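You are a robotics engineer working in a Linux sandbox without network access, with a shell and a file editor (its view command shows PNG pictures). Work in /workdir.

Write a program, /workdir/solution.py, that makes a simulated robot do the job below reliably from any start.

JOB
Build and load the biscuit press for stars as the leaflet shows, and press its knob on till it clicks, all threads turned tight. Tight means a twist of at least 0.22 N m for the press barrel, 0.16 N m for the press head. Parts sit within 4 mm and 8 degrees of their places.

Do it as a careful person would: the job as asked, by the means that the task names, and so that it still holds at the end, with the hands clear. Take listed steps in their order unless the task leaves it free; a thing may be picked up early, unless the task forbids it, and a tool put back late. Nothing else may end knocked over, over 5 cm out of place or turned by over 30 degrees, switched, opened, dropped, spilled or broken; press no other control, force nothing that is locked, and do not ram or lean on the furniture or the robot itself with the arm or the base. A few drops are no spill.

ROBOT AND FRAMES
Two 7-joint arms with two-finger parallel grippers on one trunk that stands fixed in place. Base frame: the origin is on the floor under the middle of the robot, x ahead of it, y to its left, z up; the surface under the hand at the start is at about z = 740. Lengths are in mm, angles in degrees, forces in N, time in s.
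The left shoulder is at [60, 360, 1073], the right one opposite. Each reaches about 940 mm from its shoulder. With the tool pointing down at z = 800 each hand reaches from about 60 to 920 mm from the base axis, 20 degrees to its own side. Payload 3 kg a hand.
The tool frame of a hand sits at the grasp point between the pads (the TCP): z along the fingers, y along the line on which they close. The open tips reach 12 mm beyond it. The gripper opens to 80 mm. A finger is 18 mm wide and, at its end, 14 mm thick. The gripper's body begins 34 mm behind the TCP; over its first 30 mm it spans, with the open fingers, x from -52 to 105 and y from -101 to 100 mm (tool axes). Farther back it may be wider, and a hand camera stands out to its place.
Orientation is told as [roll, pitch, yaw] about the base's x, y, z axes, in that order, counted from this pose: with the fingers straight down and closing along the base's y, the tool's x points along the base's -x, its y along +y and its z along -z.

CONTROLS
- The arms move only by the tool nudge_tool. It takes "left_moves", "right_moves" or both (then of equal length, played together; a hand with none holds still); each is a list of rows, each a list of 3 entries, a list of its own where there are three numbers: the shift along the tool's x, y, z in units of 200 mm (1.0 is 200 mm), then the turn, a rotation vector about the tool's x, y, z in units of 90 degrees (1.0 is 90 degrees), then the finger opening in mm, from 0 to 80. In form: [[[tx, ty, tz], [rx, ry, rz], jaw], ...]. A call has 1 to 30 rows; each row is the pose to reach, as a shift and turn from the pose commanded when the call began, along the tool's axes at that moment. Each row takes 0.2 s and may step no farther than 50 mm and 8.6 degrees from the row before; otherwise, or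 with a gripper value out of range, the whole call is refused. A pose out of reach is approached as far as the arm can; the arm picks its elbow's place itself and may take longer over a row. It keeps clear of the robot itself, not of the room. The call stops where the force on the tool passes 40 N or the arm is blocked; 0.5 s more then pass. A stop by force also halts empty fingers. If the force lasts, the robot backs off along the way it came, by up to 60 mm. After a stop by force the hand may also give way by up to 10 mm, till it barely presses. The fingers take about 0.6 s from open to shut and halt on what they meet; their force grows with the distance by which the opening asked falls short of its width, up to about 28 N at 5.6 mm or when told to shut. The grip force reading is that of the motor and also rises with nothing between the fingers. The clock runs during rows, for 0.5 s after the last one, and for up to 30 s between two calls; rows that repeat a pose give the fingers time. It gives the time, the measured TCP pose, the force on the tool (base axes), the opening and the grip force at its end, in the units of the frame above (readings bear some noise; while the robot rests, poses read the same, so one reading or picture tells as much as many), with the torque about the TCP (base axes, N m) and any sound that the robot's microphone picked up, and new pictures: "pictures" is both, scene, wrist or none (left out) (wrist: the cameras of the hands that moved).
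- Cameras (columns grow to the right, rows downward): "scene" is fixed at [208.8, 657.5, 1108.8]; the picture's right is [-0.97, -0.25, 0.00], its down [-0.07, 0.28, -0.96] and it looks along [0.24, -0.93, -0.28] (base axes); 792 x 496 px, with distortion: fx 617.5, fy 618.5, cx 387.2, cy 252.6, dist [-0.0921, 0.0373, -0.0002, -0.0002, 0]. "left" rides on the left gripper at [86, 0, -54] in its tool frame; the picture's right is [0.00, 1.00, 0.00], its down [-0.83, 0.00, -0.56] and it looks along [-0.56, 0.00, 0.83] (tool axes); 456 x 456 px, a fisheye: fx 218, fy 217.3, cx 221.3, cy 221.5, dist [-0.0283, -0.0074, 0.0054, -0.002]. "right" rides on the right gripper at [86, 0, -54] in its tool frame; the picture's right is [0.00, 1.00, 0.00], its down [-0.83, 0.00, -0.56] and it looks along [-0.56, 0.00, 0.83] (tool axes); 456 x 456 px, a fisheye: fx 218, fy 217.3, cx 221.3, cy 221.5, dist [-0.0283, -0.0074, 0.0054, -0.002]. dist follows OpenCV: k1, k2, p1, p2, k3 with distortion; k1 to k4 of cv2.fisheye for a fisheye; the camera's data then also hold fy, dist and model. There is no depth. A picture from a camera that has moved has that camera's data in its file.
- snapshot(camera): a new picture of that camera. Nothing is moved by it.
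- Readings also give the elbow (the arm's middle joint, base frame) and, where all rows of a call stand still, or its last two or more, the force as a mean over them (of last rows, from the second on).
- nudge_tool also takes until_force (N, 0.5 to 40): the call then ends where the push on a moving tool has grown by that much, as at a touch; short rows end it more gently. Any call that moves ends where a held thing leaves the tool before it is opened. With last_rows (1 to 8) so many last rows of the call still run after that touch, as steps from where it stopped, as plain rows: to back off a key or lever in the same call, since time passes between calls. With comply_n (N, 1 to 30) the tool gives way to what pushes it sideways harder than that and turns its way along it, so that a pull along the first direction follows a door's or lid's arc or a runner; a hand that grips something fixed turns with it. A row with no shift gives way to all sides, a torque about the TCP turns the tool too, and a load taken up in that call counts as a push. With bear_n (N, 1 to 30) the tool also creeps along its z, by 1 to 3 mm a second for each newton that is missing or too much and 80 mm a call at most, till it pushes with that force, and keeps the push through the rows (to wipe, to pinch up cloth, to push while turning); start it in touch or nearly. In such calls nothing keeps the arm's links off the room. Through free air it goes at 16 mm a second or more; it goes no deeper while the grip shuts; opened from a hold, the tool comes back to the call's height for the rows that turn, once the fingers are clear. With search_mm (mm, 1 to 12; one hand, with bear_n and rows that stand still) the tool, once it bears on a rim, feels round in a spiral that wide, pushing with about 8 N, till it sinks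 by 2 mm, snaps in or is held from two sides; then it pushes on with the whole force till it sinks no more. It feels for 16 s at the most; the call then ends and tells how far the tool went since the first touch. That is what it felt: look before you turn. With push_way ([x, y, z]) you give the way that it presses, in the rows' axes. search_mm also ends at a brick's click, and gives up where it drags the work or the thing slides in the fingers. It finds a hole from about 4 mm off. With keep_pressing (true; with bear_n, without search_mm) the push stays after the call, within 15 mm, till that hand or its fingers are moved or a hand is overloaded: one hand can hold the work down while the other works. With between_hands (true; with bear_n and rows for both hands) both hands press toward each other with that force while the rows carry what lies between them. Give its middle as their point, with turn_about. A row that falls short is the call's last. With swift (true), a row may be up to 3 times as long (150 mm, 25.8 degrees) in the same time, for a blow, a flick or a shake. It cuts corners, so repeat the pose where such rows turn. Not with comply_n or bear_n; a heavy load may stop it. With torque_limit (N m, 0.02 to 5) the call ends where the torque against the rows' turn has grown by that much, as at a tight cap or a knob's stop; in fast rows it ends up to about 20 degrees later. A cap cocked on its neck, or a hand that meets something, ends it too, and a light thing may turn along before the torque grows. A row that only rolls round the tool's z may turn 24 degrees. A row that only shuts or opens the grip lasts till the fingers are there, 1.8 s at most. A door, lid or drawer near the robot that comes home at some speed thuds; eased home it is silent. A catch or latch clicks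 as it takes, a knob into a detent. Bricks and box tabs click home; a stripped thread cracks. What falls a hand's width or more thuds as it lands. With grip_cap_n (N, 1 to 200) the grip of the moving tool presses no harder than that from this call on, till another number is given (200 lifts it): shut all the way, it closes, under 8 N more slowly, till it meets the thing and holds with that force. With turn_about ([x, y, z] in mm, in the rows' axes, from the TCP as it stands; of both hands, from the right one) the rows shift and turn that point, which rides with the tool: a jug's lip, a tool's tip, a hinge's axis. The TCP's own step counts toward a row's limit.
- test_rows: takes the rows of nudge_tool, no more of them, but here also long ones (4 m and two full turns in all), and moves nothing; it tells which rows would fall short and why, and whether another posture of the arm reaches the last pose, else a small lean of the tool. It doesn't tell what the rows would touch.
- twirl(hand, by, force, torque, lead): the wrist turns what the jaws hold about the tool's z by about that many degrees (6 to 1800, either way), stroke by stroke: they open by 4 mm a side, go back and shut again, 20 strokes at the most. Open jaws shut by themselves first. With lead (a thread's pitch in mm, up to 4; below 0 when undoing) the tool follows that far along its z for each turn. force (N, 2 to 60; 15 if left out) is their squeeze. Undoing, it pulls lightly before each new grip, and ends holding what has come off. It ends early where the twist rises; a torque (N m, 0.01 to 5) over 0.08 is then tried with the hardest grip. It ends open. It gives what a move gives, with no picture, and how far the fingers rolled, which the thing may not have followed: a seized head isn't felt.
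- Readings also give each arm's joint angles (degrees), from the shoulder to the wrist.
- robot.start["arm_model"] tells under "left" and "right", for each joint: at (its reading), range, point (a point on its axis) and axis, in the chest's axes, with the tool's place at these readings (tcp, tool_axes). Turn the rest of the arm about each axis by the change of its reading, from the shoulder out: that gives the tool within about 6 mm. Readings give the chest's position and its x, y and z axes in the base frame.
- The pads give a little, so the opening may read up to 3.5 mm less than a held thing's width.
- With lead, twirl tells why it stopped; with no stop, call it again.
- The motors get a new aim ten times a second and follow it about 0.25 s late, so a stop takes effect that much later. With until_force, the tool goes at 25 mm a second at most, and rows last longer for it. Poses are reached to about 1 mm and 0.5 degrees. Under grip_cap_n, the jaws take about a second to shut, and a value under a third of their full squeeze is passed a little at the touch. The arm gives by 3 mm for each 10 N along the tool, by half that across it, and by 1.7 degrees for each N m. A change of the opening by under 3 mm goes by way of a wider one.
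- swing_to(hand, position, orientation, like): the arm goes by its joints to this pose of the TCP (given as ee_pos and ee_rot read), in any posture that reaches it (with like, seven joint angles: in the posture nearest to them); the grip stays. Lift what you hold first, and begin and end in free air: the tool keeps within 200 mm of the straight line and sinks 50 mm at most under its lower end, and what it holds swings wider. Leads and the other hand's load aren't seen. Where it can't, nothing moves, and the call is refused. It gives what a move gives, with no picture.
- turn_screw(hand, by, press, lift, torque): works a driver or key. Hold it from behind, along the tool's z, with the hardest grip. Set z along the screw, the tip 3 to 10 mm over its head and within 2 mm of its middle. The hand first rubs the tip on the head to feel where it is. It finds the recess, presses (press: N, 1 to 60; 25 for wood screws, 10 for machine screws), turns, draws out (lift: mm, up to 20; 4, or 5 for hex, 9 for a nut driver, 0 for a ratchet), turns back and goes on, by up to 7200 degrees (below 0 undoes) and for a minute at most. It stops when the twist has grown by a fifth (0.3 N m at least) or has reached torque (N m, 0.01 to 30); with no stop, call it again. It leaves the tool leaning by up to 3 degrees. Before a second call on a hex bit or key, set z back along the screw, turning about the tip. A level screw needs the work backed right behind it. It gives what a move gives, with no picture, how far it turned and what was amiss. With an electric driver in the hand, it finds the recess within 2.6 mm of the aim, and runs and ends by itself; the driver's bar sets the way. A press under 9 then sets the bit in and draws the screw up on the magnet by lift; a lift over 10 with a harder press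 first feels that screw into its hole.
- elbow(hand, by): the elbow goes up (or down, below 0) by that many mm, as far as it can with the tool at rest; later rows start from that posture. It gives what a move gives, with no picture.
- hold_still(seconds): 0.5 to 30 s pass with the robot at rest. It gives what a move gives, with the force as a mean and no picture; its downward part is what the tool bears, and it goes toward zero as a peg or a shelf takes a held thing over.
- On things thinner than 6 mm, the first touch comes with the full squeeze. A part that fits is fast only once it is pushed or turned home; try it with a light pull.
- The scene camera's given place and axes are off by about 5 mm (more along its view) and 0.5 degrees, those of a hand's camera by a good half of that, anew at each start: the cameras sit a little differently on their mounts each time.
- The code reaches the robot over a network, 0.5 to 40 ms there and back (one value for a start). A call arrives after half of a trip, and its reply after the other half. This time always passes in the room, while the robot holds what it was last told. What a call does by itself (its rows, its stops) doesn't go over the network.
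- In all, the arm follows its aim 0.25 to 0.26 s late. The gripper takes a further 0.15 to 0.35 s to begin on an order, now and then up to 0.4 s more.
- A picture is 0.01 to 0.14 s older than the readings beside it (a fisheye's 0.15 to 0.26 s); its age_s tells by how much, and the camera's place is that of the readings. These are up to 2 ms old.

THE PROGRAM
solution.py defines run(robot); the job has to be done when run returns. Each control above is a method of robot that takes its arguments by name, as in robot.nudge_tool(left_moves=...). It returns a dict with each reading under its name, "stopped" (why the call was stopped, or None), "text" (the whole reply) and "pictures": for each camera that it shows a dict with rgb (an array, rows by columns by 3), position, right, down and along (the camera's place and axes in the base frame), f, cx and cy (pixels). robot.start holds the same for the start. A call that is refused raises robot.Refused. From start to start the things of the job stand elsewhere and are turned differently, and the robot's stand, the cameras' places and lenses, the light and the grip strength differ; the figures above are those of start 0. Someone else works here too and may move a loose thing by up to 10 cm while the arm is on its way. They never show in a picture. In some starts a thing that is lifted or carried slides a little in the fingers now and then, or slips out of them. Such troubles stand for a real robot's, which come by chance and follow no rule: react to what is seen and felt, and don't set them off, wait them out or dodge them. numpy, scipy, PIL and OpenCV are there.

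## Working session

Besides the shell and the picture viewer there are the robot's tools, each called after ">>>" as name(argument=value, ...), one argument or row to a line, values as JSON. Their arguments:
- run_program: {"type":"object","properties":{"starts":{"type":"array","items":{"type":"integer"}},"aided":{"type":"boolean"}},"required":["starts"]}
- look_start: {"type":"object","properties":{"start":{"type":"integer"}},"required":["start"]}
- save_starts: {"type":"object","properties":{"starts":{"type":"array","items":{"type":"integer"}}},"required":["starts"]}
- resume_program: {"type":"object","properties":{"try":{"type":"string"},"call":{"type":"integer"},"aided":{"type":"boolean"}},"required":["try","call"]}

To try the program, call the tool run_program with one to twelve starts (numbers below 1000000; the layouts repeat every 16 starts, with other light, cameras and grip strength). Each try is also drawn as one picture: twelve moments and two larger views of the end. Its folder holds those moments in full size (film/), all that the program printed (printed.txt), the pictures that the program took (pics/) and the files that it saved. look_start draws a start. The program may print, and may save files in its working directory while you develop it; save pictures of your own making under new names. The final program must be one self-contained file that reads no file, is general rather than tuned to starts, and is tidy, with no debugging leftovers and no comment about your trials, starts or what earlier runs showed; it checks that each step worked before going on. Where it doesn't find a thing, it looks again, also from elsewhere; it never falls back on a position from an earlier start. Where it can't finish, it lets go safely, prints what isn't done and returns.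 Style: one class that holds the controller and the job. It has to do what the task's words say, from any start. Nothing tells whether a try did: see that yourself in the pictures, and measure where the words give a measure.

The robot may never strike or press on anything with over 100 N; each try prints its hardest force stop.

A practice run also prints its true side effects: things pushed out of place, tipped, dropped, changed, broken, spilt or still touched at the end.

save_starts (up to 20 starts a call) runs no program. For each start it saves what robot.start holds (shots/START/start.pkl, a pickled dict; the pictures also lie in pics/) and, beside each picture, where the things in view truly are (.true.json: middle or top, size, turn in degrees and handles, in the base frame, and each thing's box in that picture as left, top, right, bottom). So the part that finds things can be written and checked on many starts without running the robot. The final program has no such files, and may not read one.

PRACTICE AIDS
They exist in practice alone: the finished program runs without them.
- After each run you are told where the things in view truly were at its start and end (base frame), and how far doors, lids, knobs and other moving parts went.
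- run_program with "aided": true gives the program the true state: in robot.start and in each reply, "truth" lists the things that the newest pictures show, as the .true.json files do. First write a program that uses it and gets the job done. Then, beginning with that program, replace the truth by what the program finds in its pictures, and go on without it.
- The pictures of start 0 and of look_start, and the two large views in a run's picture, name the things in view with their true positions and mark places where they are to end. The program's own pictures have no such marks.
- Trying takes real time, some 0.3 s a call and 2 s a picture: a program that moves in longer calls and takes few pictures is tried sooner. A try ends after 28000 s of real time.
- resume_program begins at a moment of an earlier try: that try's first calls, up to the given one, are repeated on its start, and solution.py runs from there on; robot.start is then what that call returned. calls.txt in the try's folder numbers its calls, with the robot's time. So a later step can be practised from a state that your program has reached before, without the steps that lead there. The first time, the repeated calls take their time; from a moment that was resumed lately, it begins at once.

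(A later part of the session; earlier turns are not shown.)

>>> run_program(
  starts=[1,2,3,4,5,6],
  aided=true,
)

```text
start 1: the program ran to its end; ended at 321 s after 191 calls; force stops 0; side effects: none; picture: runs/027_start1/film.png
truly, at the start (base frame, mm): nose ring middle [551.0, 17.0, 752.0], turned 78.0 degrees; star disc middle [446.0, 246.0, 761.0], turned 103.0 degrees; chilled green dough middle [476.0, 133.0, 760.0], turned 160.0 degrees; chilled pink dough middle [430.0, 427.0, 760.0], turned 9.0 degrees; press piston middle [353.0, 19.0, 788.0], turned 32.0 degrees; press barrel middle [606.0, -142.0, 805.0], turned -17.0 degrees; press head middle [488.0, -317.0, 759.0], turned -143.0 degrees; press knob middle [657.0, -46.0, 755.0], turned 45.0 degrees; parts board middle [530.0, -185.0, 745.0], turned -90.0 degrees; bar disc middle [622.0, 285.0, 761.0], turned 103.0 degrees; cross disc middle [534.0, 265.0, 761.0], turned 103.0 degrees; disc board middle [525.0, 306.0, 749.0], turned -77.0 degrees; press leaflet middle [829.0, 64.0, 873.0], turned -81.0 degrees
truly, at the end (base frame, mm): nose ring middle [551.0, 17.0, 752.0], turned 78.0 degrees; star disc middle [446.0, 246.0, 761.0], turned 103.0 degrees; chilled green dough middle [476.0, 133.0, 760.0], turned 160.0 degrees; chilled pink dough middle [430.0, 427.0, 760.0], turned 9.0 degrees; press piston middle [353.0, 19.0, 788.0], turned 32.0 degrees; press barrel middle [606.0, -142.0, 805.0], turned -17.0 degrees; press head middle [488.0, -317.0, 759.0], turned -143.0 degrees; press knob middle [657.0, -46.0, 755.0], turned 45.0 degrees; cross disc middle [534.0, 265.0, 761.0], turned 103.0 degrees; disc board middle [525.0, 306.0, 749.0], turned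 -77.0 degrees; bar disc middle [622.0, 285.0, 761.0], turned 103.0 degrees; press leaflet middle [829.0, 64.0, 873.0], turned -81.0 degrees; parts board middle [530.0, -185.0, 745.0], turned -90.0 degrees
   0     0 take_stock 
   0     0 survey 
  50    95 add STAR DISC
  56   115   locate star disc [446.6 246.8 760.7] m0.69 [ 0.6  0.8 -0.3] t1/0
  56   115   plan_pick right c46 az230 slant0 w71
Trying again: the right arm has no clear way
  57   121 add STAR DISC
       sight ring [ 1.2 -0.8  0. ] 0.34
       inside 0.00 22
  64   132   inspect star disc False press [1.6 0.  0. ] t0/0 truth ([446.0, 246.0, 761.0], 0)
  70   142   locate star disc [446.5 246.9 760.7] m0.70 [ 0.5  0.9 -0.3] t1/0
  70   142   plan_pick right c43 az230 slant0 w71
Trying again: the right arm has no clear way
  71   148 add STAR DISC
       sight ring [-1.1 -0.9  0. ] 0.41
       inside 0.00 22
  78   159   inspect star disc False press [ 0.5 -0.9  0. ] t0/0 truth ([446.0, 246.0, 761.0], 0)
  84   169   locate star disc [446.7 246.7 760.4] m0.70 [ 0.7  0.7 -0.6] t1/0
  84   169   plan_pick right c43 az230 slant0 w71
Trying again: the fingers did not get hold of the star disc
 102   193 add STAR DISC
       sight ring [-0. -0.  0.] 0.45
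       inside 0.00 14
 108   201   inspect star disc False press [ 0.5 -0.9  0. ] t0/0 truth ([446.0, 246.0, 761.0], 0)
 114   211   locate star disc [446.6 246.8 760.4] m0.70 [ 0.6  0.8 -0.6] t1/0
 114   211   plan_pick right c43 az230 slant0 w71
Trying again: the fingers did not get hold of the star disc
 133   238 add STAR DISC
       sight ring [0.2 0.1 0. ] 0.43
       inside 0.00 20
 139   246   inspect star disc False press [ 0.7 -0.8  0. ] t0/0 truth ([446.0, 246.0, 761.0], 0)
 145   256   locate star disc [446.5 246.7 760.8] m0.70 [ 0.5  0.7 -0.2] t1/0
 145   256   plan_pick right c43 az230 slant0 w71
Trying again: the fingers did not get hold of the star disc
 163   281 add STAR DISC
       sight ring [-0.1 -0.1  0. ] 0.43
       inside 0.00 14
 169   289   inspect star disc False press [ 0.6 -1.   0. ] t0/0 truth ([446.0, 246.0, 761.0], 0)
 175   299   locate star disc [446.7 246.7 760.5] m0.71 [ 0.7  0.7 -0.5] t1/0
 175   299   plan_pick right c43 az230 slant0 w71
Trying again: the fingers did not get hold of the star disc
line 1336, in run | line 1257, in work | line 1252, in attempt | raise RuntimeError('it went wrong too often') | RuntimeError: it went wrong too often

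start 2: the program ran to its end; ended at 2220 s after 1312 calls; force stops 0; side effects: press barrel is still touched; press head is still touched; picture: runs/027_start2/film.png
truly, at the start (base frame, mm): nose ring middle [717.0, -196.0, 752.0], turned -93.0 degrees; star disc middle [584.0, 57.0, 761.0], turned 90.0 degrees; chilled green dough middle [623.0, 240.0, 760.0], turned -178.0 degrees; chilled pink dough middle [792.0, -84.0, 760.0], turned 124.0 degrees; press piston middle [625.0, -272.0, 798.0], turned 116.0 degrees; press barrel middle [884.0, -426.0, 765.0], turned 84.0 degrees; press head middle [537.0, -143.0, 753.0], turned -41.0 degrees; press knob middle [633.0, -146.0, 755.0], turned 15.0 degrees; cross disc middle [674.0, 56.0, 761.0], turned 90.0 degrees; disc board middle [675.0, 98.0, 749.0], turned -90.0 degrees; bar disc middle [764.0, 55.0, 761.0], turned 90.0 degrees; parts board middle [688.0, -363.0, 745.0], turned -94.0 degrees
truly, at the end (base frame, mm): nose ring middle [714.0, -197.0, 752.0], turned -1.0 degrees; star disc middle [714.0, -197.0, 751.0], turned 132.0 degrees; chilled green dough middle [715.0, -197.0, 774.0], turned 138.0 degrees; chilled pink dough middle [714.0, -196.0, 814.0], turned 98.0 degrees; press piston middle [714.0, -197.0, 882.0], turned 113.0 degrees; press barrel middle [714.0, -197.0, 809.0], turned -87.0 degrees; press head middle [714.0, -197.0, 865.0], turned 10.0 degrees; press knob middle [633.0, -146.0, 755.0], turned 15.0 degrees; parts board middle [688.0, -363.0, 745.0], turned -94.0 degrees; cross disc middle [674.0, 56.0, 761.0], turned 90.0 degrees; bar disc middle [764.0, 55.0, 761.0], turned 90.0 degrees; press leaflet middle [978.0, -95.0, 873.0], turned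 -92.0 degrees; disc board middle [675.0, 98.0, 749.0], turned -90.0 degrees
 -0.01 0.01
1084  1838   stroke 80->79 went 1 z873.2 F[0.1 0.9 0. ] Mz 0.02 -0.03
1085  1839   stroke 79->78 went 1 z873.7 F[-1.4  1.2  0.4] Mz -0.03 0.05
1086  1840   stroke 78->76 went 2 z873.2 F[-0.4  0.7  1.8] Mz 0.00 -0.04
1087  1841   stroke 76->75 went 2 z873.3 F[-3.   0.9  1.8] Mz 0.02 -0.01
1088  1842   stroke 74->73 went 1 z873.3 F[-5.1  0.   2. ] Mz 0.02 -0.02
1089  1843   stroke 73->72 went 1 z873.2 F[-5.1  1.3  0.4] Mz 0.04 -0.08
1090  1844   stroke 72->70 went 2 z873.2 F[-2.  0.  2.] Mz -0.02 0.05
1091  1846   stroke 70->44 went 27 z873.1 F[-3.2  2.4  2.2] Mz 0.01 0.04
1102  1863   stroke 139->44 went 95 z873.7 F[-3.4  0.9  6. ] Mz 0.09 -0.12
1110  1878   stroke 139->44 went 95 z872.6 F[-3.9  1.   8. ] Mz 0.13 -0.11
1120  1895   stroke 139->44 went 95 z871.6 F[-4.6  0.8  8. ] Mz 0.05 -0.02
1128  1910   stroke 139->44 went 95 z870.6 F[-4.4  1.3  9.1] Mz 0.08 -0.07
1136  1926   stroke 139->44 went 95 z869.9 F[-1.1  3.3  6.1] Mz 0.05 -0.01
1143  1940   stroke 139->44 went 95 z869.3 F[-5.2  0.1  7.2] Mz 0.07 -0.09
1154  1958   stroke 139->44 went 95 z867.8 F[-2.8 -0.7  8. ] Mz 0.05 -0.09
1162  1974   stroke 139->44 went 95 z868.0 F[-3.8  2.   9.6] Mz 0.08 -0.18
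1172  1990   stroke 139->44 went 95 z867.1 F[-2.2  1.6  5.6] Mz 0.10 -0.08
1182  2007   stroke 139->44 went 94 z866.3 F[-4.8  2.5  8.4] Mz 0.11 -0.10
Trying again: the head does not get tight
1186  2014 screw_head 
1199  2033   grasp left c22 az-75 slant88 w80 w48.9
1210  2047   grasp  w56.0
1213  2054   stroke 139->44 went 95 z875.1 F[-3.2 -0.3  7. ] Mz 0.09 -0.09
1222  2070   stroke 139->44 went 95 z873.2 F[-3.4  0.1  3.8] Mz 0.04 -0.04
1232  2087   stroke 139->44 went 95 z872.2 F[-5.4  0.2  7.5] Mz 0.09 -0.02
1241  2103   stroke 139->44 went 95 z871.8 F[-0.1  1.8  5.6] Mz 0.02 0.00
1250  2119   stroke 139->44 went 95 z870.5 F[-2.   0.1  7.7] Mz 0.12 -0.13
1258  2134   stroke 139->44 went 95 z869.9 F[-5.3 -0.6  8.9] Mz 0.17 -0.15
1269  2151   stroke 139->44 went 95 z868.5 F[-4.4 -0.3  7.6] Mz 0.09 -0.07
1280  2168   stroke 139->44 went 95 z867.8 F[-0.1 -2.   7.1] Mz 0.08 -0.14
1291  2186   stroke 139->44 went 95 z867.0 F[-3.  -2.2 12. ] Mz 0.10 -0.03
1302  2204   stroke 139->44 went 95 z867.6 F[-3.5 -2.8  8.9] Mz 0.08 -0.05
1312  2220   stroke 139->44 went 95 z865.7 F[-3.2  1.3  8.7] Mz 0.13 -0.10
Trying again: the head does not get tight
line 1336, in run | line 1261, in work | line 1252, in attempt | raise RuntimeError('it went wrong too often') | RuntimeError: it went wrong too often

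start 3: the program ran to its end; ended at 1084 s after 634 calls; force stops 0; side effects: none; picture: runs/027_start3/film.png
truly, at the start (base frame, mm): nose ring middle [578.0, -29.0, 752.0], turned -163.0 degrees; star disc middle [390.0, 208.0, 761.0], turned 89.0 degrees; chilled green dough middle [536.0, 94.0, 760.0], turned 37.0 degrees; chilled pink dough middle [564.0, 390.0, 760.0], turned 99.0 degrees; press piston middle [417.0, -108.0, 788.0], turned 29.0 degrees; press barrel middle [598.0, -275.0, 805.0], turned 11.0 degrees; press head middle [449.0, -222.0, 763.0], turned 142.0 degrees; press knob middle [587.0, -76.0, 761.0], turned -166.0 degrees; press leaflet middle [767.0, 113.0, 873.0], turned -83.0 degrees; bar disc middle [570.0, 204.0, 761.0], turned 89.0 degrees; parts board middle [488.0, -237.0, 745.0], turned -87.0 degrees; cross disc middle [480.0, 206.0, 761.0], turned 89.0 degrees; disc board middle [481.0, 248.0, 749.0], turned -91.0 degrees
truly, at the end (base frame, mm): nose ring middle [521.0, 0.0, 752.0], turned -95.0 degrees; chilled green dough middle [521.0, 2.0, 774.0], turned 7.0 degrees; chilled pink dough middle [521.0, 1.0, 814.0], turned -13.0 degrees; press piston middle [521.0, 1.0, 882.0], turned 27.0 degrees; press barrel middle [521.0, 0.0, 809.0], turned 94.0 degrees; press head middle [521.0, 0.0, 865.0], turned -168.0 degrees; press knob middle [521.0, 1.0, 934.0], turned -26.0 degrees; disc board middle [481.0, 248.0, 749.0], turned -91.0 degrees; cross disc middle [480.0, 206.0, 761.0], turned 89.0 degrees; parts board middle [488.0, -237.0, 745.0], turned -87.0 degrees; bar disc middle [570.0, 204.0, 761.0], turned 89.0 degrees
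87   838   stroke 187->63 went 124 z871.2 F[-1.1  3.7  3.8] Mz 0.00 -0.03
 495   856   stroke 188->63 went 125 z870.0 F[-3.   1.8  5.1] Mz 0.00 -0.01
 503   874   stroke 188->63 went 125 z869.1 F[-2.1  2.2  5.4] Mz 0.04 -0.02
 512   892   stroke 188->63 went 97 z868.2 F[-0.7 -0.8  0.2] Mz -0.07 -0.03
 513   892   stroke 91->90 went 1 z868.2 F[ 0.7 -0.5  0.3] Mz 0.22 -0.20
 514   893   stroke 90->89 went 1 z868.2 F[ 1.7 -0.3  0.6] Mz 0.42 -0.39
 514   893   tighten turned 723
 518   899 add KNOB
 527   918   locate knob [590.1 -99.1 757. ] m0.44 [ 0.1 -1.1 -0. ] t71/69
 527   918   plan_pick right c46 az280 slant-75 w58
 537   944   grasp right c46 az280 slant-75 w58 w34.9
       lifted load [ 0.6 -1.3  0.4] t71/69 w34.9 27.6
Trying again: the right arm was stopped: stopped in row 7 (right hand): the arm was blocked; the commanded pose is now the measured one
 542   953 set_down 
       load expected [-0.2 -0.9 -0.6] t13/11 seen [ 0.  -1.1  0.6] t12/11 m0.54 diff [-1.  -0.3 -0.6]
       load expected [-1.4  0.2  0.2] t70/68 seen [ 0.7 -0.2  0.2] t70/68 m0.24 diff [-2.2 -0.3  0.2]
 555   972 add KNOB
       sight head [ 0.7 -0.2 -0. ] 0.56
       on top [-1.   0.1] -0.3 1 0.03
 559   978   inspect knob False press [ 0.5 -1.4  0. ] t0/0 truth ([420.0, 44.0, 756.0], 68)
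 564   988   locate knob [421.   45.7 756.2] m0.32 [1.  1.7 0.2] t65/68
 564   988   plan_pick left c45 az190 slant-60 w58
 572  1016   grasp left c45 az190 slant-60 w58 w34.8
       lifted load [ 1.9  0.6 -1.2] t65/68 w34.8 27.3
       load expected [ 0.5 -1.8  1.2] t0/3 seen [ 0.2 -0.8  0.8] t6/3 m0.30 diff [ 0.8  0.1 -0.7]
       sight head [-0.1  2.  -0. ] 0.45
 579  1028   hover left c3 az110 slant-60 w48 press [0.4 0.6 0. ] t0/0
 586  1034   lower foot 192.2 aim err [ 0.9 -0.4] F[0.9 0.1 0. ] M[-1.  1. -1.]
 593  1040   lower foot 192.3 aim err [-0.3 -0.2] F[ 1.  -0.3  0.5] M[0. 3. 2.]
 597  1043   lower foot 192.2 aim err [-0.4 -0.3] F[0.  0.  0.4] M[ 1. -1.  1.]
 603  1048   lower foot 192.3 aim err [-0.1 -0.2] F[ 0.  -0.1  1.2] M[-2.  4.  0.]
 610  1054   lower foot 192.2 aim err [ 0.1 -0.6] F[0.3 0.  0.7] M[-2. -2.  0.]
 617  1060   lower foot 192.1 aim err [-0.2 -0.5] F[0.4 0.4 0.8] M[-1.  0.  2.]
   !! 624 heard: snap
 624  1067   lower foot 180.3 aim err [ 0.2 -0.8] F[0.4 0.2 0.5] M[-11.  -4.   3.]
 624  1067 press_home 
       sight head [-0.6  3.5 -0. ] 0.45
       on top [0.4 0.5] -1.0 1 0.52
 632  1078   inspect knob True press [0.8 1.1 0. ] t0/0 truth ([521.0, 1.0, 934.0], 0)

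start 4: the program ran to its end; ended at 1007 s after 587 calls; force stops 0; side effects: none; picture: runs/027_start4/film.png
truly, at the start (base frame, mm): nose ring middle [700.0, 30.0, 752.0], turned -46.0 degrees; star disc middle [490.0, 163.0, 761.0], turned 90.0 degrees; chilled green dough middle [466.0, 72.0, 760.0], turned 13.0 degrees; chilled pink dough middle [499.0, 284.0, 770.0], turned -116.0 degrees; press piston middle [572.0, -113.0, 788.0], turned 48.0 degrees; press barrel middle [436.0, -87.0, 765.0], turned 12.0 degrees; press head middle [542.0, -386.0, 763.0], turned 55.0 degrees; press knob middle [678.0, -129.0, 755.0], turned 37.0 degrees; parts board middle [564.0, -280.0, 745.0], turned -90.0 degrees; cross disc middle [580.0, 163.0, 761.0], turned 90.0 degrees; disc board middle [580.0, 205.0, 749.0], turned -90.0 degrees; bar disc middle [670.0, 163.0, 761.0], turned 90.0 degrees; press leaflet middle [860.0, -43.0, 873.0], turned -90.0 degrees
truly, at the end (base frame, mm): nose ring middle [700.0, 30.0, 752.0], turned 11.0 degrees; star disc middle [700.0, 30.0, 751.0], turned 126.0 degrees; chilled green dough middle [700.0, 29.0, 774.0], turned -37.0 degrees; chilled pink dough middle [700.0, 30.0, 814.0], turned 175.0 degrees; press piston middle [699.0, 30.0, 882.0], turned 42.0 degrees; press barrel middle [700.0, 30.0, 809.0], turned 65.0 degrees; press head middle [700.0, 30.0, 865.0], turned -175.0 degrees; press knob middle [699.0, 30.0, 934.0], turned 17.0 degrees; parts board middle [564.0, -280.0, 745.0], turned -90.0 degrees; disc board middle [580.0, 205.0, 749.0], turned -90.0 degrees; cross disc middle [580.0, 163.0, 761.0], turned 90.0 degrees; bar disc middle [670.0, 163.0, 761.0], turned 90.0 degrees
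ower foot 118.5 aim err [ 0.4 -0.6] F[ 1.2 -1.4  0.6] M[ 1.  5. -1.]
       sight head [ 1.1 -0.1 -0. ] 0.51
       on top [ 0.2 -0. ] 5.6 2 0.52
 421   724   inspect head True press [-1.1 -1.4  0. ] t0/0 truth ([700.0, 31.0, 871.0], 0)
 421   724 screw_head 
 435   746   grasp left c27 az-75 slant88 w80 w49.0
 446   761   grasp  w57.3
 449   767   stroke 126->61 went 65 z873.9 F[2.9 0.1 4.4] Mz 0.05 -0.05
 456   779   stroke 126->61 went 65 z874.1 F[2.9 1.4 3.8] Mz 0.03 -0.05
 465   794   stroke 126->61 went 64 z873.2 F[3.  3.4 2.5] Mz 0.00 -0.03
 475   809   stroke 127->61 went 66 z872.5 F[2.2 2.  4.7] Mz 0.02 -0.02
 483   823   stroke 127->61 went 65 z872.2 F[2.5 2.4 4.1] Mz 0.00 -0.01
 491   837   stroke 126->61 went 65 z871.1 F[2.7 1.7 5.7] Mz 0.00 0.02
 500   852   stroke 126->61 went 65 z871.5 F[2.4 2.2 3.3] Mz -0.01 -0.06
 508   865   stroke 127->61 went 65 z870.4 F[0.9 1.7 6.5] Mz 0.01 0.00
 517   879   stroke 127->61 went 65 z869.2 F[3.4 2.8 1.8] Mz 0.01 -0.03
 527   894   stroke 127->61 went 65 z869.9 F[-1.1  1.2  3.8] Mz 0.06 -0.06
 537   909   stroke 127->61 went 61 z868.5 F[0.  0.5 0.4] Mz -0.26 0.31
 538   910   stroke 66->64 went 1 z868.5 F[ 0.2  0.6 -0.1] Mz 0.14 -0.13
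 543   918   stroke 126->125 went 1 z868.6 F[1.5 1.  3. ] Mz 0.28 -0.26
 544   919   stroke 125->124 went 1 z868.7 F[2.5 1.5 2.9] Mz 0.32 -0.28
 545   920   stroke 124->122 went 1 z868.6 F[1.2 2.2 3.9] Mz 0.32 -0.29
 546   920   stroke 123->121 went 2 z868.6 F[0.6 0.7 2.7] Mz 0.33 -0.28
 547   922   stroke 121->119 went 1 z868.6 F[1.2 1.5 3.2] Mz 0.31 -0.26
 548   922   stroke 119->118 went 2 z868.6 F[1.3 0.9 2.4] Mz 0.09 -0.18
 549   923   stroke 118->116 went 1 z868.8 F[1.8 1.1 3.2] Mz 0.62 -0.59
 549   923   tighten turned 722
 553   930 add KNOB
 562   949   locate knob [ 677.  -129.7  755.2] m0.50 [-1.  -0.7  0.2] t2/0
 562   949   plan_pick right c20 az230 slant0 w58
 567   980   grasp right c20 az230 slant0 w58 w34.5
       lifted load [-0.4 -1.1 -0.3] t0/0 w34.5 30.2
       load expected [-1.5 -0.2  0.2] t0/0 seen [-2.3 -1.   1.1] t2/0 m0.46 diff [ 1.  -0.3 -0.9]
       sight head [-0.4 -0.5 -0. ] 0.54
 572   987   hover right c1 az210 slant-0 w48 press [-1.5 -0.8  0. ] t0/0
   !! 578 heard: snap
 578   994   lower foot 179.1 aim err [-0.7  0.5] F[ 0.6  0.7 -0.1] M[ 2. -2. -2.]
 578   994 press_home 
       sight head [ 0.4 -0.1 -0. ] 0.46
       on top [-0.9  0.1] -0.0 1 0.54
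 585  1003   inspect knob True press [-1.1 -1.   0. ] t0/0 truth ([699.0, 30.0, 934.0], 0)

start 5: the program ran to its end; ended at 622 s after 375 calls; force stops 0; side effects: none; picture: runs/027_start5/film.png
truly, at the start (base frame, mm): nose ring middle [628.0, 6.0, 752.0], turned 22.0 degrees; star disc middle [490.0, 263.0, 761.0], turned 90.0 degrees; chilled green dough middle [697.0, 127.0, 760.0], turned -55.0 degrees; chilled pink dough middle [493.0, 423.0, 760.0], turned -14.0 degrees; press piston middle [720.0, -63.0, 788.0], turned -122.0 degrees; press barrel middle [581.0, -123.0, 805.0], turned -85.0 degrees; press head middle [625.0, -304.0, 761.0], turned 173.0 degrees; press knob middle [515.0, 31.0, 755.0], turned -174.0 degrees; bar disc middle [670.0, 263.0, 761.0], turned 90.0 degrees; cross disc middle [580.0, 263.0, 761.0], turned 90.0 degrees; press leaflet middle [871.0, 82.0, 873.0], turned -91.0 degrees; disc board middle [580.0, 305.0, 749.0], turned -90.0 degrees; parts board middle [580.0, -185.0, 745.0], turned -90.0 degrees
truly, at the end (base frame, mm): nose ring middle [629.0, 7.0, 752.0], turned 89.0 degrees; chilled green dough middle [629.0, 7.0, 774.0], turned -96.0 degrees; chilled pink dough middle [629.0, 8.0, 814.0], turned -129.0 degrees; press piston middle [629.0, 8.0, 882.0], turned -102.0 degrees; press barrel middle [629.0, 7.0, 809.0], turned -13.0 degrees; press head middle [650.0, -214.0, 763.0], turned 137.0 degrees; press knob middle [515.0, 31.0, 755.0], turned -174.0 degrees; parts board middle [580.0, -185.0, 745.0], turned -90.0 degrees; cross disc middle [580.0, 263.0, 761.0], turned 90.0 degrees; disc board middle [580.0, 305.0, 749.0], turned -90.0 degrees; bar disc middle [670.0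, 263.0, 761.0], turned 90.0 degrees; press leaflet middle [871.0, 82.0, 873.0], turned -91.0 degrees
0 w53 press [-1.7  0.3  0. ] t0/0
 239   401   lower foot 100.2 aim err [-0.1  0.2] F[-1.   1.5  0.3] M[ 1. -2.  3.]
       sight body [ 0.3  0.7 -0. ] 0.35
       inside 1.00 0
 248   412   inspect green dough True press [-1.5  1.1  0. ] t0/0 truth ([629.0, 7.0, 774.0], 0)
 248   412 add PINK DOUGH
 253   420   locate pink dough [492.2 423.4 759.2] m0.69 [-0.8  0.4 -0.8] t1/0
 253   420   plan_pick left c21 az260 slant15 w63
 260   440   grasp left c21 az260 slant15 w63 w39.9
       lifted load [0.4 0.3 0.1] t0/0 w39.9 30.5
       load expected [-0.4 -0.2  0. ] t0/0 seen [-1.2  0.3 -0.6] t2/0 m0.59 diff [0.8 0.  0.9]
       sight body [-0.3 -0.5  0. ] 0.5
 266   451   hover left c7 az150 slant15 w53 press [-1.7  0.6  0. ] t0/0
 273   460   lower foot 102.0 aim err [-0.2  0.2] F[-1.1 -1.2 -0.2] M[ 0. -1.  1.]
       sight body [ 0.2  0.1 -0. ] 0.33
       inside 1.00 0
 282   471   inspect pink dough True press [-1.5  0.7  0. ] t0/0 truth ([629.0, 8.0, 814.0], 0)
 282   471 add PISTON
 289   483   locate piston [720.3 -62.1 788.3] m0.51 [0.3 0.9 0.3] t1/0
 289   483   plan_pick right c12 az190 slant0 w34
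 298   506   grasp right c12 az190 slant0 w34 w10.8
       lifted load [ 0.6 -0.2 -0.6] t0/0 w10.8 31.5
       load expected [1.1 0.4 0. ] t0/0 seen [-9.3 -5.6 -1.4] t15/0 m0.42 diff [12.1  0.   1.4]
       sight body [1.3 0.4 0. ] 0.42
 303   512   hover right c0 az210 slant0 w24 press [-0.2  1.1  0. ] t0/0
 311   523   lower foot 93.4 aim err [-0.4  0.3] F[ 0.1  0.3 -0.4] M[ 0. -3. -1.]
       sight body [ 0.  -0.3 -0. ] 0.46
       inside 0.91 32
 320   534   inspect piston True press [0.9 0.8 0. ] t0/0 truth ([629.0, 8.0, 882.0], 0)
 320   534 add HEAD
 324   541   locate head [ 626.8 -302.4  757.7] m0.39 [ 1.8  1.6 -3.3] t12/17
 324   541   plan_pick right c73 az270 slant60 w80
 337   568   grasp right c73 az270 slant60 w80 w56.9
       lifted load [ 0.4  0.4 -0.3] t17/17 w56.9 31.0
   !! 341 stopped in row 12 (right hand): the held thing left the tool; the commanded pose is now the measured one
Trying again: the head slipped out of the fingers
 343   577 add HEAD
       sight body [ 0.  0. -0.] 0.45
       on top [0.7 0.1] 5.1 3 0.1
 347   583   inspect head False press [0.9 0.8 0. ] t0/0 truth ([650.0, -214.0, 763.0], 0)
line 1336, in run | line 1257, in work | line 1249, in attempt | line 1170, in add | line 1146, in fetch | line 741, in locate | raise RuntimeError(f'the {name} is nowhere to be seen') | RuntimeError: the head is nowhere to be seen

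start 6: the program ran to its end; ended at 130 s after 58 calls; force stops 1, the hardest at 40 N; side effects: none; picture: runs/027_start6/film.png
truly, at the start (base frame, mm): nose ring middle [465.0, 79.0, 752.0], turned -71.0 degrees; star disc middle [445.0, 256.0, 761.0], turned 93.0 degrees; chilled green dough middle [397.0, 329.0, 770.0], turned -16.0 degrees; chilled pink dough middle [642.0, 110.0, 760.0], turned -53.0 degrees; press piston middle [627.0, -285.0, 798.0], turned 3.0 degrees; press barrel middle [459.0, -9.0, 795.0], turned 99.0 degrees; press head middle [585.0, -157.0, 763.0], turned -42.0 degrees; press knob middle [666.0, -220.0, 755.0], turned 159.0 degrees; parts board middle [530.0, -185.0, 745.0], turned -90.0 degrees; cross disc middle [535.0, 261.0, 761.0], turned 93.0 degrees; bar disc middle [625.0, 266.0, 761.0], turned 93.0 degrees; disc board middle [533.0, 303.0, 749.0], turned -87.0 degrees; press leaflet middle [825.0, 122.0, 873.0], turned -94.0 degrees
truly, at the end (base frame, mm): nose ring middle [465.0, 79.0, 752.0], turned -71.0 degrees; star disc middle [445.0, 256.0, 761.0], turned 93.0 degrees; chilled green dough middle [397.0, 329.0, 770.0], turned -16.0 degrees; chilled pink dough middle [642.0, 110.0, 760.0], turned -53.0 degrees; press piston middle [627.0, -285.0, 798.0], turned 3.0 degrees; press barrel middle [459.0, -9.0, 795.0], turned 99.0 degrees; press head middle [585.0, -157.0, 763.0], turned -42.0 degrees; press knob middle [666.0, -220.0, 755.0], turned 159.0 degrees; cross disc middle [535.0, 261.0, 761.0], turned 93.0 degrees; disc board middle [533.0, 303.0, 749.0], turned -87.0 degrees; bar disc middle [625.0, 266.0, 761.0], turned 93.0 degrees; press leaflet middle [825.0,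 122.0, 873.0], turned -94.0 degrees
   0     0 take_stock 
   0     0 survey 
  49    97 add STAR DISC
  55   116   locate star disc [444.7 255.9 760.5] m0.71 [-0.3 -0.1 -0.5] t2/0
  55   116   plan_pick right c53 az170 slant0 w71
Trying again: the right arm was stopped: stopped in row 6 (right hand): the force on the tool passed its limit at 40 N (the readings are from after the stop) (hand on the other arm); the commanded pose is now the measured one
  58   130 add STAR DISC
Trying again: the right arm has no clear way
  58   130 add STAR DISC
Trying again: the right arm has no clear way
  58   130 add STAR DISC
Trying again: the right arm has no clear way
  58   130 add STAR DISC
Trying again: the right arm has no clear way
  58   130 add STAR DISC
Trying again: the right arm has no clear way
line 1336, in run | line 1257, in work | line 1252, in attempt | raise RuntimeError('it went wrong too often') | RuntimeError: it went wrong too often
```

```bash
cd /workdir; tail -12 runs/027_start6/calls.txt | cut -c1-420; ls runs/027_start6 runs/027_start6/film
```

```text
47 95.7 s nudge_tool
48 96.7 s nudge_tool
49 97.4 s nudge_tool
50 108.0 s nudge_tool
51 110.9 s nudge_tool
52 113.1 s nudge_tool
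53 113.9 s nudge_tool
54 115.5 s nudge_tool
55 116.3 s nudge_tool
56 122.4 s nudge_tool
57 126.5 s nudge_tool
58 130.2 s nudge_tool
runs/027_start6:
calls.txt
data.pkl
film
film.png
pics
printed.txt
solution.py

runs/027_start6/film:
00_0s.png
01_14s.png
02_25s.png
03_42s.png
04_54s.png
05_64s.png
06_75s.png
07_86s.png
08_97s.png
09_108s.png
10_122s.png
11_130s.png
```

View /workdir/runs/027_start6/film.png

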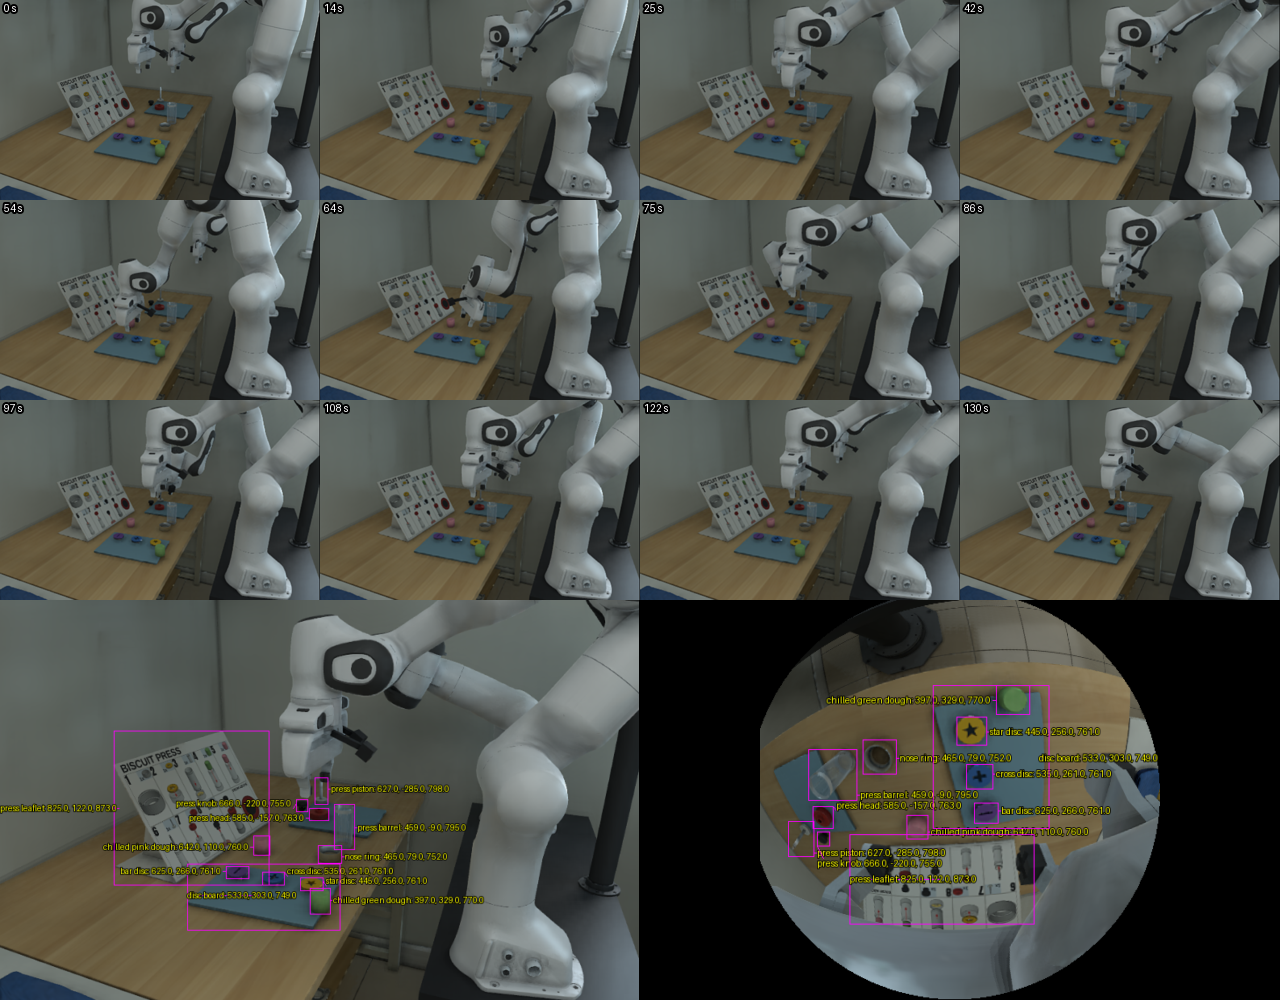

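```bash
cd /workdir && for s in 1 2 3 4 5 6; do ls -la --time-style=full-iso runs/027_start$s/{solution.py,printed.txt,data.pkl,film.png} | awk '{print $7,$9}'; ls -lat --time-style=full-iso runs/027_start$s/pics | awk 'NR==2||NR==4{print $7,$9}';  ls -latr --time-style=full-iso runs/027_start$s/pics | awk 'NR==2{print $7,$9}'; ls runs/027_start$s/pics | wc -l; done; ls -la --time-style=full-iso runs/026_start0/ | awk '{print $7,$9}'; uptime; df -h /workdir | tail -1
```

```text
22:34:44.812775294 runs/027_start1/data.pkl
00:00:00.000000000 runs/027_start1/film.png
22:34:44.788775295 runs/027_start1/printed.txt
22:27:27.747666070 runs/027_start1/solution.py
22:35:12.916774031 ..
00:00:00.000000000 000_left.json
00:00:00.000000000 213_right.png
104
23:47:34.936579036 runs/027_start2/data.pkl
00:00:00.000000000 runs/027_start2/film.png
23:47:34.884579038 runs/027_start2/printed.txt
22:26:29.591166974 runs/027_start2/solution.py
23:49:15.380574525 ..
00:00:00.000000000 000_left.json
00:00:00.000000000 998_left.png
264
22:58:40.412710822 runs/027_start3/data.pkl
00:00:00.000000000 runs/027_start3/film.png
22:58:36.960710977 runs/027_start3/printed.txt
22:26:29.360777755 runs/027_start3/solution.py
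22:59:28.820708648 ..
00:00:00.000000000 000_left.json
00:00:00.000000000 689_left.png
228
22:58:42.452710731 runs/027_start4/data.pkl
00:00:00.000000000 runs/027_start4/film.png
22:58:39.532710862 runs/027_start4/printed.txt
22:26:29.068797557 runs/027_start4/solution.py
22:59:26.596708748 ..
00:00:00.000000000 000_left.json
00:00:00.000000000 638_right.png
174
22:44:14.576749706 runs/027_start5/data.pkl
00:00:00.000000000 runs/027_start5/film.png
22:44:14.492749710 runs/027_start5/printed.txt
22:27:33.645660161 runs/027_start5/solution.py
22:44:50.232748105 ..
00:00:00.000000000 000_left.json
00:00:00.000000000 421_right.png
180
22:30:32.244786636 runs/027_start6/data.pkl
00:00:00.000000000 runs/027_start6/film.png
22:30:32.232786637 runs/027_start6/printed.txt
22:26:29.208797551 runs/027_start6/solution.py
22:30:49.080785880 ..
00:00:00.000000000 000_left.json
00:00:00.000000000 072_left.png
46
 
22:23:21.476805981 .
22:27:33.632794657 ..
00:00:00.000000000 calls.txt
22:22:19.200808778 data.pkl
22:23:21.424805984 film
00:00:00.000000000 film.png
22:22:15.733831976 pics
22:22:15.864808928 printed.txt
21:53:27.733239641 solution.py
 23:51:56 up  6:28,  0 users,  load average: 0.01, 0.02, 0.00
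/dev/vda        252G  2.6G   79G   4% /
```

```bash
cd /workdir && grep -v '^  *sight\|inside' runs/027_start2/printed.txt | cut -c1-150 | awk '/stroke/{n++; if(n>200)next} {print}' | sed -n '1,150p' | awk '!/stroke/ || NR>55' | head -130
```

```text
   0     0 take_stock 
   0     0 survey 
  51   100 add STAR DISC
  60   124   locate star disc [583.6  56.1 760. ] m0.64 [-0.4 -0.9 -1. ] t1/0
  60   124   plan_pick right c45 az220 slant0 w71
  70   150   grasp right c45 az220 slant0 w71 w47.9
       lifted load [-1.  -1.1 -0.5] t1/0 w47.9 24.0
       load expected [-1.2 -0.2 -0.3] t0/0 seen [-3.1  0.3  1.4] t1/0 m0.45 diff [ 1.9  0.1 -1.7]
  75   157   hover right c27 az170 slant-0 w61 press [0.2 1.  0. ] t0/0
  82   164   lower foot 21.7 aim err [-0.2 -0.5] F[-0.2 -0.5 -0.5] M[2. 3. 1.]
  91   175   inspect star disc True press [-0.3  1.4  0. ] t0/0 truth ([716.0, -196.0, 751.0], 0)
  91   175 add BARREL
  95   180   locate barrel [ 883.3 -424.8  765.5] m0.64 [-0.7  1.2  0.5] t91/90
  95   180   plan_pick right c33 az170 slant75 w72
 106   205   grasp right c33 az170 slant75 w72 w49.5
       lifted load [-0.8  0.7  0.3] t89/90 w49.5 24.5
       load expected [-0.3 -0.1  1.2] t0/179 seen [-0.6  1.6  0.1] t1/179 m0.62 diff [-1.5  0.  -1.4]
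 118   227   locate ring [ 716.3 -194.7  752.9] m0.70 [-0.7  1.3  0.9] t0/0
       load expected [-0.3  0.5  0.6] t0/179 seen [-0.5  1.7 -1. ] t1/179 m0.61 diff [-1.8  0.  -0.8]
 127   245   locate ring [ 716.5 -194.9  752.8] m0.69 [-0.5  1.1  0.8] t0/0
       load expected [-0.5  0.1  1.2] t0/179 seen [-0.8  1.5 -0.2] t1/179 m0.61 diff [-1.8  0.1 -1. ]
 136   264   locate ring [ 716.3 -194.8  753. ] m0.71 [-0.7  1.2  1. ] t0/0
       load expected [-0.  -0.6  4.1] t0/178 seen [-0.5  2.   0.1] t2/178 m0.59 diff [-4.5  0.  -1.6]
 145   282   locate ring [ 716.3 -194.9  752.9] m0.68 [-0.7  1.1  0.9] t0/0
Trying again: the barrel cannot be lined up with the press
 145   282 set_down 
       load expected [-4.  -0.9  4.1] t75/107 seen [0.4 0.3 2.1] t74/107 m0.45 diff [-4.5  0.1  2. ]
       load expected [-1.7  2.8  5.8] t0/178 seen [-1.4  1.9  0.3] t2/178 m0.69 diff [-5.1 -0.   2.3]
 158   299 add BARREL
       on top [-0.3  0.2] 2.5 1 0.17
 164   310   inspect barrel False press [-0.3  1.3  0. ] t0/0 truth ([602.0, -63.0, 795.0], 180)
 168   316   locate barrel [601.7 -62.6 794.2] m0.69 [-0.3  0.4 -0.8] t0/180
 168   316   plan_pick right c7 az210 slant0 w72
 180   337   grasp right c7 az210 slant0 w72 w49.5
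       lifted load [-0.3  0.9  0.7] t0/179 w49.5 24.1
       load expected [0.4 0.8 1. ] t0/179 seen [-1.   0.8 -0.5] t1/179 m0.50 diff [1.3 0.3 1.5]
 185   343   hover right c0 az190 slant-0 w62 press [-1.1  1.   0. ] t0/0
 192   349   lower foot 20.6 aim err [-0.6 -1. ] F[ 0.7 -0.3  0.2] M[ 4.  1. -1.]
       on top [-1.4  0.4] 5.3 2 0.51
 199   357   inspect barrel True press [-0.7  0.9  0. ] t0/0 truth ([715.0, -198.0, 815.0], 180)
 199   357 screw_barrel 
 210   372   grasp  w49.4
 264   460   workplace [ 714.3 -197.1  802. ]
 284   489   grasp left c8 az-75 slant75 w80 w56.9
 288   493   tighten turned 6
 293   503 set_down 
       load expected [-1.6  1.  -1.5] t0/0 seen [-1.   1.8  0.2] t1/0 m0.62 diff [ 0.8 -0.7 -1.7]
       load expected [-1.   0.9 -0.8] t0/0 seen [-0.7  1.7  0.2] t1/0 m0.52 diff [ 0.4 -0.5 -1. ]
 304   515 add GREEN DOUGH
 310   526   locate green dough [622.3 239.4 759.5] m0.84 [-0.7 -0.6 -0.5] t90/90
 310   526   plan_pick left c41 az90 slant-90 w63
 320   548   grasp left c41 az90 slant-90 w63 w40.0
       lifted load [-0.1  0.  -0.4] t90/90 w40.0 24.5
       load expected [ 0.1 -0.3 -0.1] t3/177 seen [-0.2 -0.2  0.1] t5/177 m0.73 diff [-0.1 -0.2 -0.2]
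 332   569   locate body [ 716.9 -199.4  800. ] m0.50 [ 0.1 -1.8 -2. ] t1/0
       load expected [ 0.8 -0.4 -0.3] t14/166 seen [ 0.6 -0.6 -0.2] t15/166 m0.73 diff [-0.1 -0.2  0.2]
 341   589   locate body [ 716.9 -199.2  800.4] m0.51 [ 0.3 -1.7 -1.6] t1/0
       load expected [0.2 0.9 0.4] t13/169 seen [ 0.1 -0.4  0.2] t12/169 m0.75 diff [-0.1 -0.2  1.3]
 349   607   locate body [ 716.9 -199.2  800.4] m0.52 [ 0.3 -1.6 -1.6] t1/0
       load expected [-0.5  0.4  0.3] t14/168 seen [-0.3 -1.2 -0.1] t13/168 m0.76 diff [-0.1 -0.1  1.7]
 358   626   locate body [ 716.8 -199.1  800.3] m0.52 [ 0.2 -1.6 -1.7] t1/0
Trying again: the green dough cannot be lined up with the press
 358   626 set_down 
       load expected [-0.3  0.5  0.7] t70/112 seen [-0.4 -0.5  0. ] t70/112 m0.72 diff [-0.6 -0.4  0.9]
       load expected [0.2 0.3 1.3] t90/94 seen [-0.1 -0.4 -0.3] t88/94 m0.70 diff [-0.6 -0.3  1.7]
 369   640 add GREEN DOUGH
 377   653   inspect green dough False press [-0.8  0.3  0. ] t0/0 truth ([601.0, -61.0, 761.0], 90)
 381   659   locate green dough [600.1 -60.2 760.9] m0.83 [-0.9  0.8 -0.1] t89/90
 381   659   plan_pick right c40 az270 slant90 w63
 392   688   grasp right c40 az270 slant90 w63 w39.8
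       lifted load [-0.   0.6  1.2] t90/90 w39.8 24.1
       load expected [-0.5  1.2  0.2] t0/180 seen [-0.6  1.1 -0.4] t1/180 m0.76 diff [-0.5  0.1  0.1]
 398   698   hover right c10 az290 slant90 w53 press [-0.8  2.5  0. ] t0/0
 405   707   lower foot 102.3 aim err [-0.6  0.5] F[-0.1 -0.2 -0.4] M[-2.  2.  0.]
 416   723   inspect green dough True press [-1.   0.3  0. ] t0/0 truth ([717.0, -198.0, 774.0], 180)
 416   723 add PINK DOUGH
 420   730   locate pink dough [791.  -82.8 760.3] m0.75 [-1.   1.2  0.3] t1/0
 420   730   plan_pick right c18 az200 slant-15 w63
 429   747   grasp right c18 az200 slant-15 w63 w39.8
       lifted load [ 0.1 -0.4 -0.3] t0/0 w39.8 24.0
       load expected [-0.4 -0.4  0.1] t0/1 seen [-0.5  0.1  0.5] t1/1 m0.66 diff [ 0.   0.5 -0.4]
 434   754   hover right c7 az180 slant-15 w53 press [-1.6  0.5  0. ] t0/0
 441   763   lower foot 101.9 aim err [-0.1  0.8] F[1.1 0.3 0.5] M[ 0. -1. -1.]
 450   774   inspect pink dough True press [-1.1  0.5  0. ] t0/0 truth ([717.0, -198.0, 814.0], 0)
 450   774 add PISTON
 454   780   locate piston [ 623.2 -271.5  798.9] m0.58 [-1.8  0.5  0.9] t0/0
 454   780   plan_pick right c11 az190 slant0 w34
 463   799   grasp right c11 az190 slant0 w34 w11.1
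       lifted load [-0.4  0.3 -0.4] t0/1 w11.1 24.0
       load expected [-1.1 -0.3 -0.3] t0/0 seen [-1.9 -0.3  0.6] t0/0 m0.44 diff [ 0.8  0.1 -1. ]
 468   805   hover right c0 az190 slant0 w24 press [-1.1  0.1  0. ] t0/0
 476   816   lower foot 93.7 aim err [0.2 0.6] F[-0.2 -0.5 -0.1] M[-2.  1.  0.]
 485   827   inspect piston True press [-1.1  0.2  0. ] t0/0 truth ([717.0, -197.0, 882.0], 0)
 485   827 add HEAD
 490   834   locate head [ 536.3 -141.8  753.1] m0.77 [-0.7  1.2  0.1] t1/0
 490   834   plan_pick right c67 az300 slant45 w80
 501   872   grasp right c67 az300 slant45 w80 w56.9
       lifted load [-0.7  1.1 -0.3] t0/0 w56.9 24.1
       load expected [ 1.1 -0.9 -0.4] t0/0 seen [-0.5  1.2 -0.3] t0/0 m0.66 diff [ 1.9 -0.3  1.8]
 509   888   hover right c26 az120 slant45 w70 press [-1.4  0.1  0. ] t0/0
 518   905   lower foot 119.1 aim err [0.8 0.5] F[ 0.1 -0.9  0.9] M[-3.  1. -2.]
       on top [1.9 0.2] -0.6 1 0.62
 526   918   inspect head True press [-2.6  0.6  0. ] t0/0 truth ([717.0, -198.0, 865.0], 0)
 526   918 screw_head 
 537   938   grasp left c22 az-75 slant88 w80 w48.7
 548   955   grasp  w57.3
 552   962   stroke 139->44 went 95 z871.8 F[ 5.4 -0.7  4.6] Mz 0.04 -0.03
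 561   979   stroke 139->44 went 95 z873.2 F[8.  1.2 7.8] Mz 0.14 -0.14
 570   995   stroke 139->44 went 95 z872.4 F[7.6 0.9 5. ] Mz 0.04 -0.13
 582  1013   stroke 139->44 went 95 z870.4 F[7.8 1.2 7.3] Mz 0.08 -0.07
 592  1030   stroke 139->44 went 95 z869.8 F[7.2 0.1 4. ] Mz 0.09 -0.12
 601  1046   stroke 139->44 went 95 z870.0 F[4.1 0.8 4.7] Mz -0.05 0.03
 608  1061   stroke 139->44 went 95 z870.3 F[4.7 0.1 8.8] Mz 0.13 -0.15
 616  1077   stroke 139->44 went 95 z869.0 F[ 7.6 -0.1  8.2] Mz 0.12 -0.14
 625  1094   stroke 139->44 went 95 z867.8 F[6.5 0.6 6.1] Mz 0.06 -0.09
 633  1110   stroke 139->44 went 95 z866.7 F[5.6 1.5 8.5] Mz 0.08 -0.10
 644  1127   stroke 139->44 went 95 z866.7 F[6.9 2.5 6.6] Mz 0.08 -0.06
Trying again: the head does not get tight
 648  1135 screw_head 
 662  1153   grasp left c22 az-75 slant88 w80 w48.9
 673  1168   grasp  w56.9
 676  1174   stroke 139->44 went 95 z874.4 F[ 0.8 -4.2  5.8] Mz 0.03 -0.07
 684  1190   stroke 139->44 went 95 z873.4 F[ 1.3 -1.7  6.2] Mz 0.04 -0.07
 692  1205   stroke 139->44 went 95 z873.1 F[ 0.  -1.6  7.5] Mz 0.04 -0.11
 704  1223   stroke 139->44 went 95 z870.4 F[-0.1 -3.   4.3] Mz -0.01 0.02
 711  1238   stroke 139->44 went 95 z870.7 F[ 1.3 -1.6  4.8] Mz 0.01 -0.07
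 724  1257   stroke 139->44 went 95 z870.2 F[-0.6 -4.   8.7] Mz 0.09 -0.09
 732  1272   stroke 139->44 went 95 z868.9 F[ 2.8 -3.1 10.2] Mz 0.12 -0.17
 740  1288   stroke 139->44 went 95 z868.9 F[-1.8 -2.3  9.1] Mz 0.05 -0.05
 751  1306   stroke 139->44 went 95 z868.2 F[-1.4 -1.2  7.1] Mz 0.10 -0.14
```

```bash
cd /workdir && python3 dev/v.py 027 1; python3 dev/v.py 027 5 | tail -c 900
```

```text
3:surveyL 5:surveyL 7:surveyL 9:surveyL 12:surveyR 14:surveyR 16:surveyR 18:surveyR 21:take_stockL 24:take_stockL 27:take_stockL 30:take_stockL 33:take_stockL 38:take_stockR 41:take_stockR 44:take_stockR 47:take_stockR 50:take_stockR 54:locateL 56:locateL 60:inspectR 62:inspectR 64:inspectR 68:locateL 70:locateL 74:inspectR 76:inspectR 78:inspectR 82:locateL 84:locateL 88:graspR 104:inspectR 106:inspectR 108:inspectR 112:locateL 114:locateL 119:graspR 135:inspectR 137:inspectR 139:inspectR 143:locateL 145:locateL 149:graspR 165:inspectR 167:inspectR 169:inspectR 173:locateL 175:locateL 179:graspR
_stockL 29:take_stockL 32:take_stockL 36:take_stockR 39:take_stockR 42:take_stockR 45:take_stockR 48:take_stockR 52:locateL 54:locateL 58:graspR 67:addR 69:addR 72:hoverR 84:inspectR 86:inspectR 88:inspectR 90:locateR 92:locateR 94:graspR 102:addR 104:addR 106:hoverR 118:inspectR 120:inspectR 123:graspR 188:graspL 204:set_downR 206:set_downR 216:locateL 218:locateL 220:graspL 228:addL 230:addL 232:hoverL 244:inspectL 246:inspectL 248:inspectL 251:locateL 253:locateL 256:graspL 261:addL 263:addL 266:hoverL 278:inspectL 280:inspectL 282:inspectL 287:locateR 289:locateR 291:graspR 299:addR 301:addR 303:hoverR 316:inspectR 318:inspectR 320:inspectR 322:locateR 324:locateR 327:graspR 338:addR 340:addR 345:inspectR 347:inspectR 349:locateR 351:locateR 353:locateR 355:locateR 357:locateR 359:locateR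 361:locateR 363:locateR 365:locateR 367:locateR 369:locateR 371:locateR 373:locateR 375:locateR
```

```bash
cd /workdir && sed -n '/screw_barrel/,/set_down/p' runs/027_start2/printed.txt | cut -c1-150; grep -i 'barrel' runs/027_start4/printed.txt | cut -c1-150;  python3 dev/v.py 027 2 93:barrel:200 95:barrel:200 97:barrel:200 197:barrel:200 2>&1 | tail -3; python3 dev/v.py 027 2 | cut -c300-900
```

```text
 199   357 screw_barrel 
 210   372   grasp  w49.4
 215   379   stroke 304->174 went 130 z857.2 F[ 1.2 -2.6  9.1] Mz -0.03 0.00
 222   393   stroke 304->174 went 130 z856.7 F[ 1.3 -2.3  6.9] Mz 0.05 0.00
 231   408   stroke 304->174 went 130 z855.4 F[0.2 1.1 7.4] Mz 0.00 -0.02
 243   426   stroke 304->174 went 130 z854.9 F[ 0.7 -0.7  7.9] Mz 0.00 0.02
 251   441   stroke 304->174 went 130 z853.3 F[-0.9  0.3  9.8] Mz 0.00 -0.02
 264   460   stroke 304->174 went 130 z852.3 F[ 1.  -1.3  8.1] Mz 0.02 0.00
 264   460   workplace [ 714.3 -197.1  802. ]
 284   489   grasp left c8 az-75 slant75 w80 w56.9
 285   490   stroke 329->328 went 1 z922.4 F[-0.9  0.1 -0.2] Mz 0.20 -0.20
 286   491   stroke 328->327 went 2 z922.3 F[0.9 1.1 0.1] Mz 0.22 -0.26
 287   492   stroke 326->325 went 2 z922.6 F[ 1.4 -0.6 -2.4] Mz 0.31 -0.32
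 288   493   stroke 325->323 went 2 z922.1 F[-0.5 -1.7 -1.2] Mz 0.39 -0.36
 288   493   tighten turned 6
 293   503 set_down 
  89   167 add BARREL
  93   174   locate barrel [435.2 -87.3 764. ] m0.51 [-0.8 -0.3 -1. ] t90/90
       sight barrel [ 0.8 -1.4 -0. ] 0.22
 122   238   inspect barrel True press [-1.  -1.8  0. ] t0/0 truth ([701.0, 30.0, 815.0], 0)
 122   238 screw_barrel 
ectR 89:inspectR 91:inspectR 93:locateR 95:locateR 97:graspR 107:addR 109:addR 113:hoverR 116:locateR 118:locateR 122:hoverR 125:locateR 127:locateR 131:hoverR 134:locateR 136:locateR 140:hoverR 143:locateR 145:locateR 146:set_downR 150:set_downR 162:inspectR 164:inspectR 166:locateR 168:locateR 170:graspR 181:addR 183:addR 185:hoverR 197:inspectR 199:inspectR 202:graspR 276:graspL 294:set_downR 296:set_downR 308:locateL 310:locateL 312:graspL 321:addL 323:addL 327:hoverL 330:locateL 332:locateL 336:hoverL 339:locateL 341:locateL 344:hoverL 347:locateL 349:locateL 352:hoverL 355:locateL 358:loc
```

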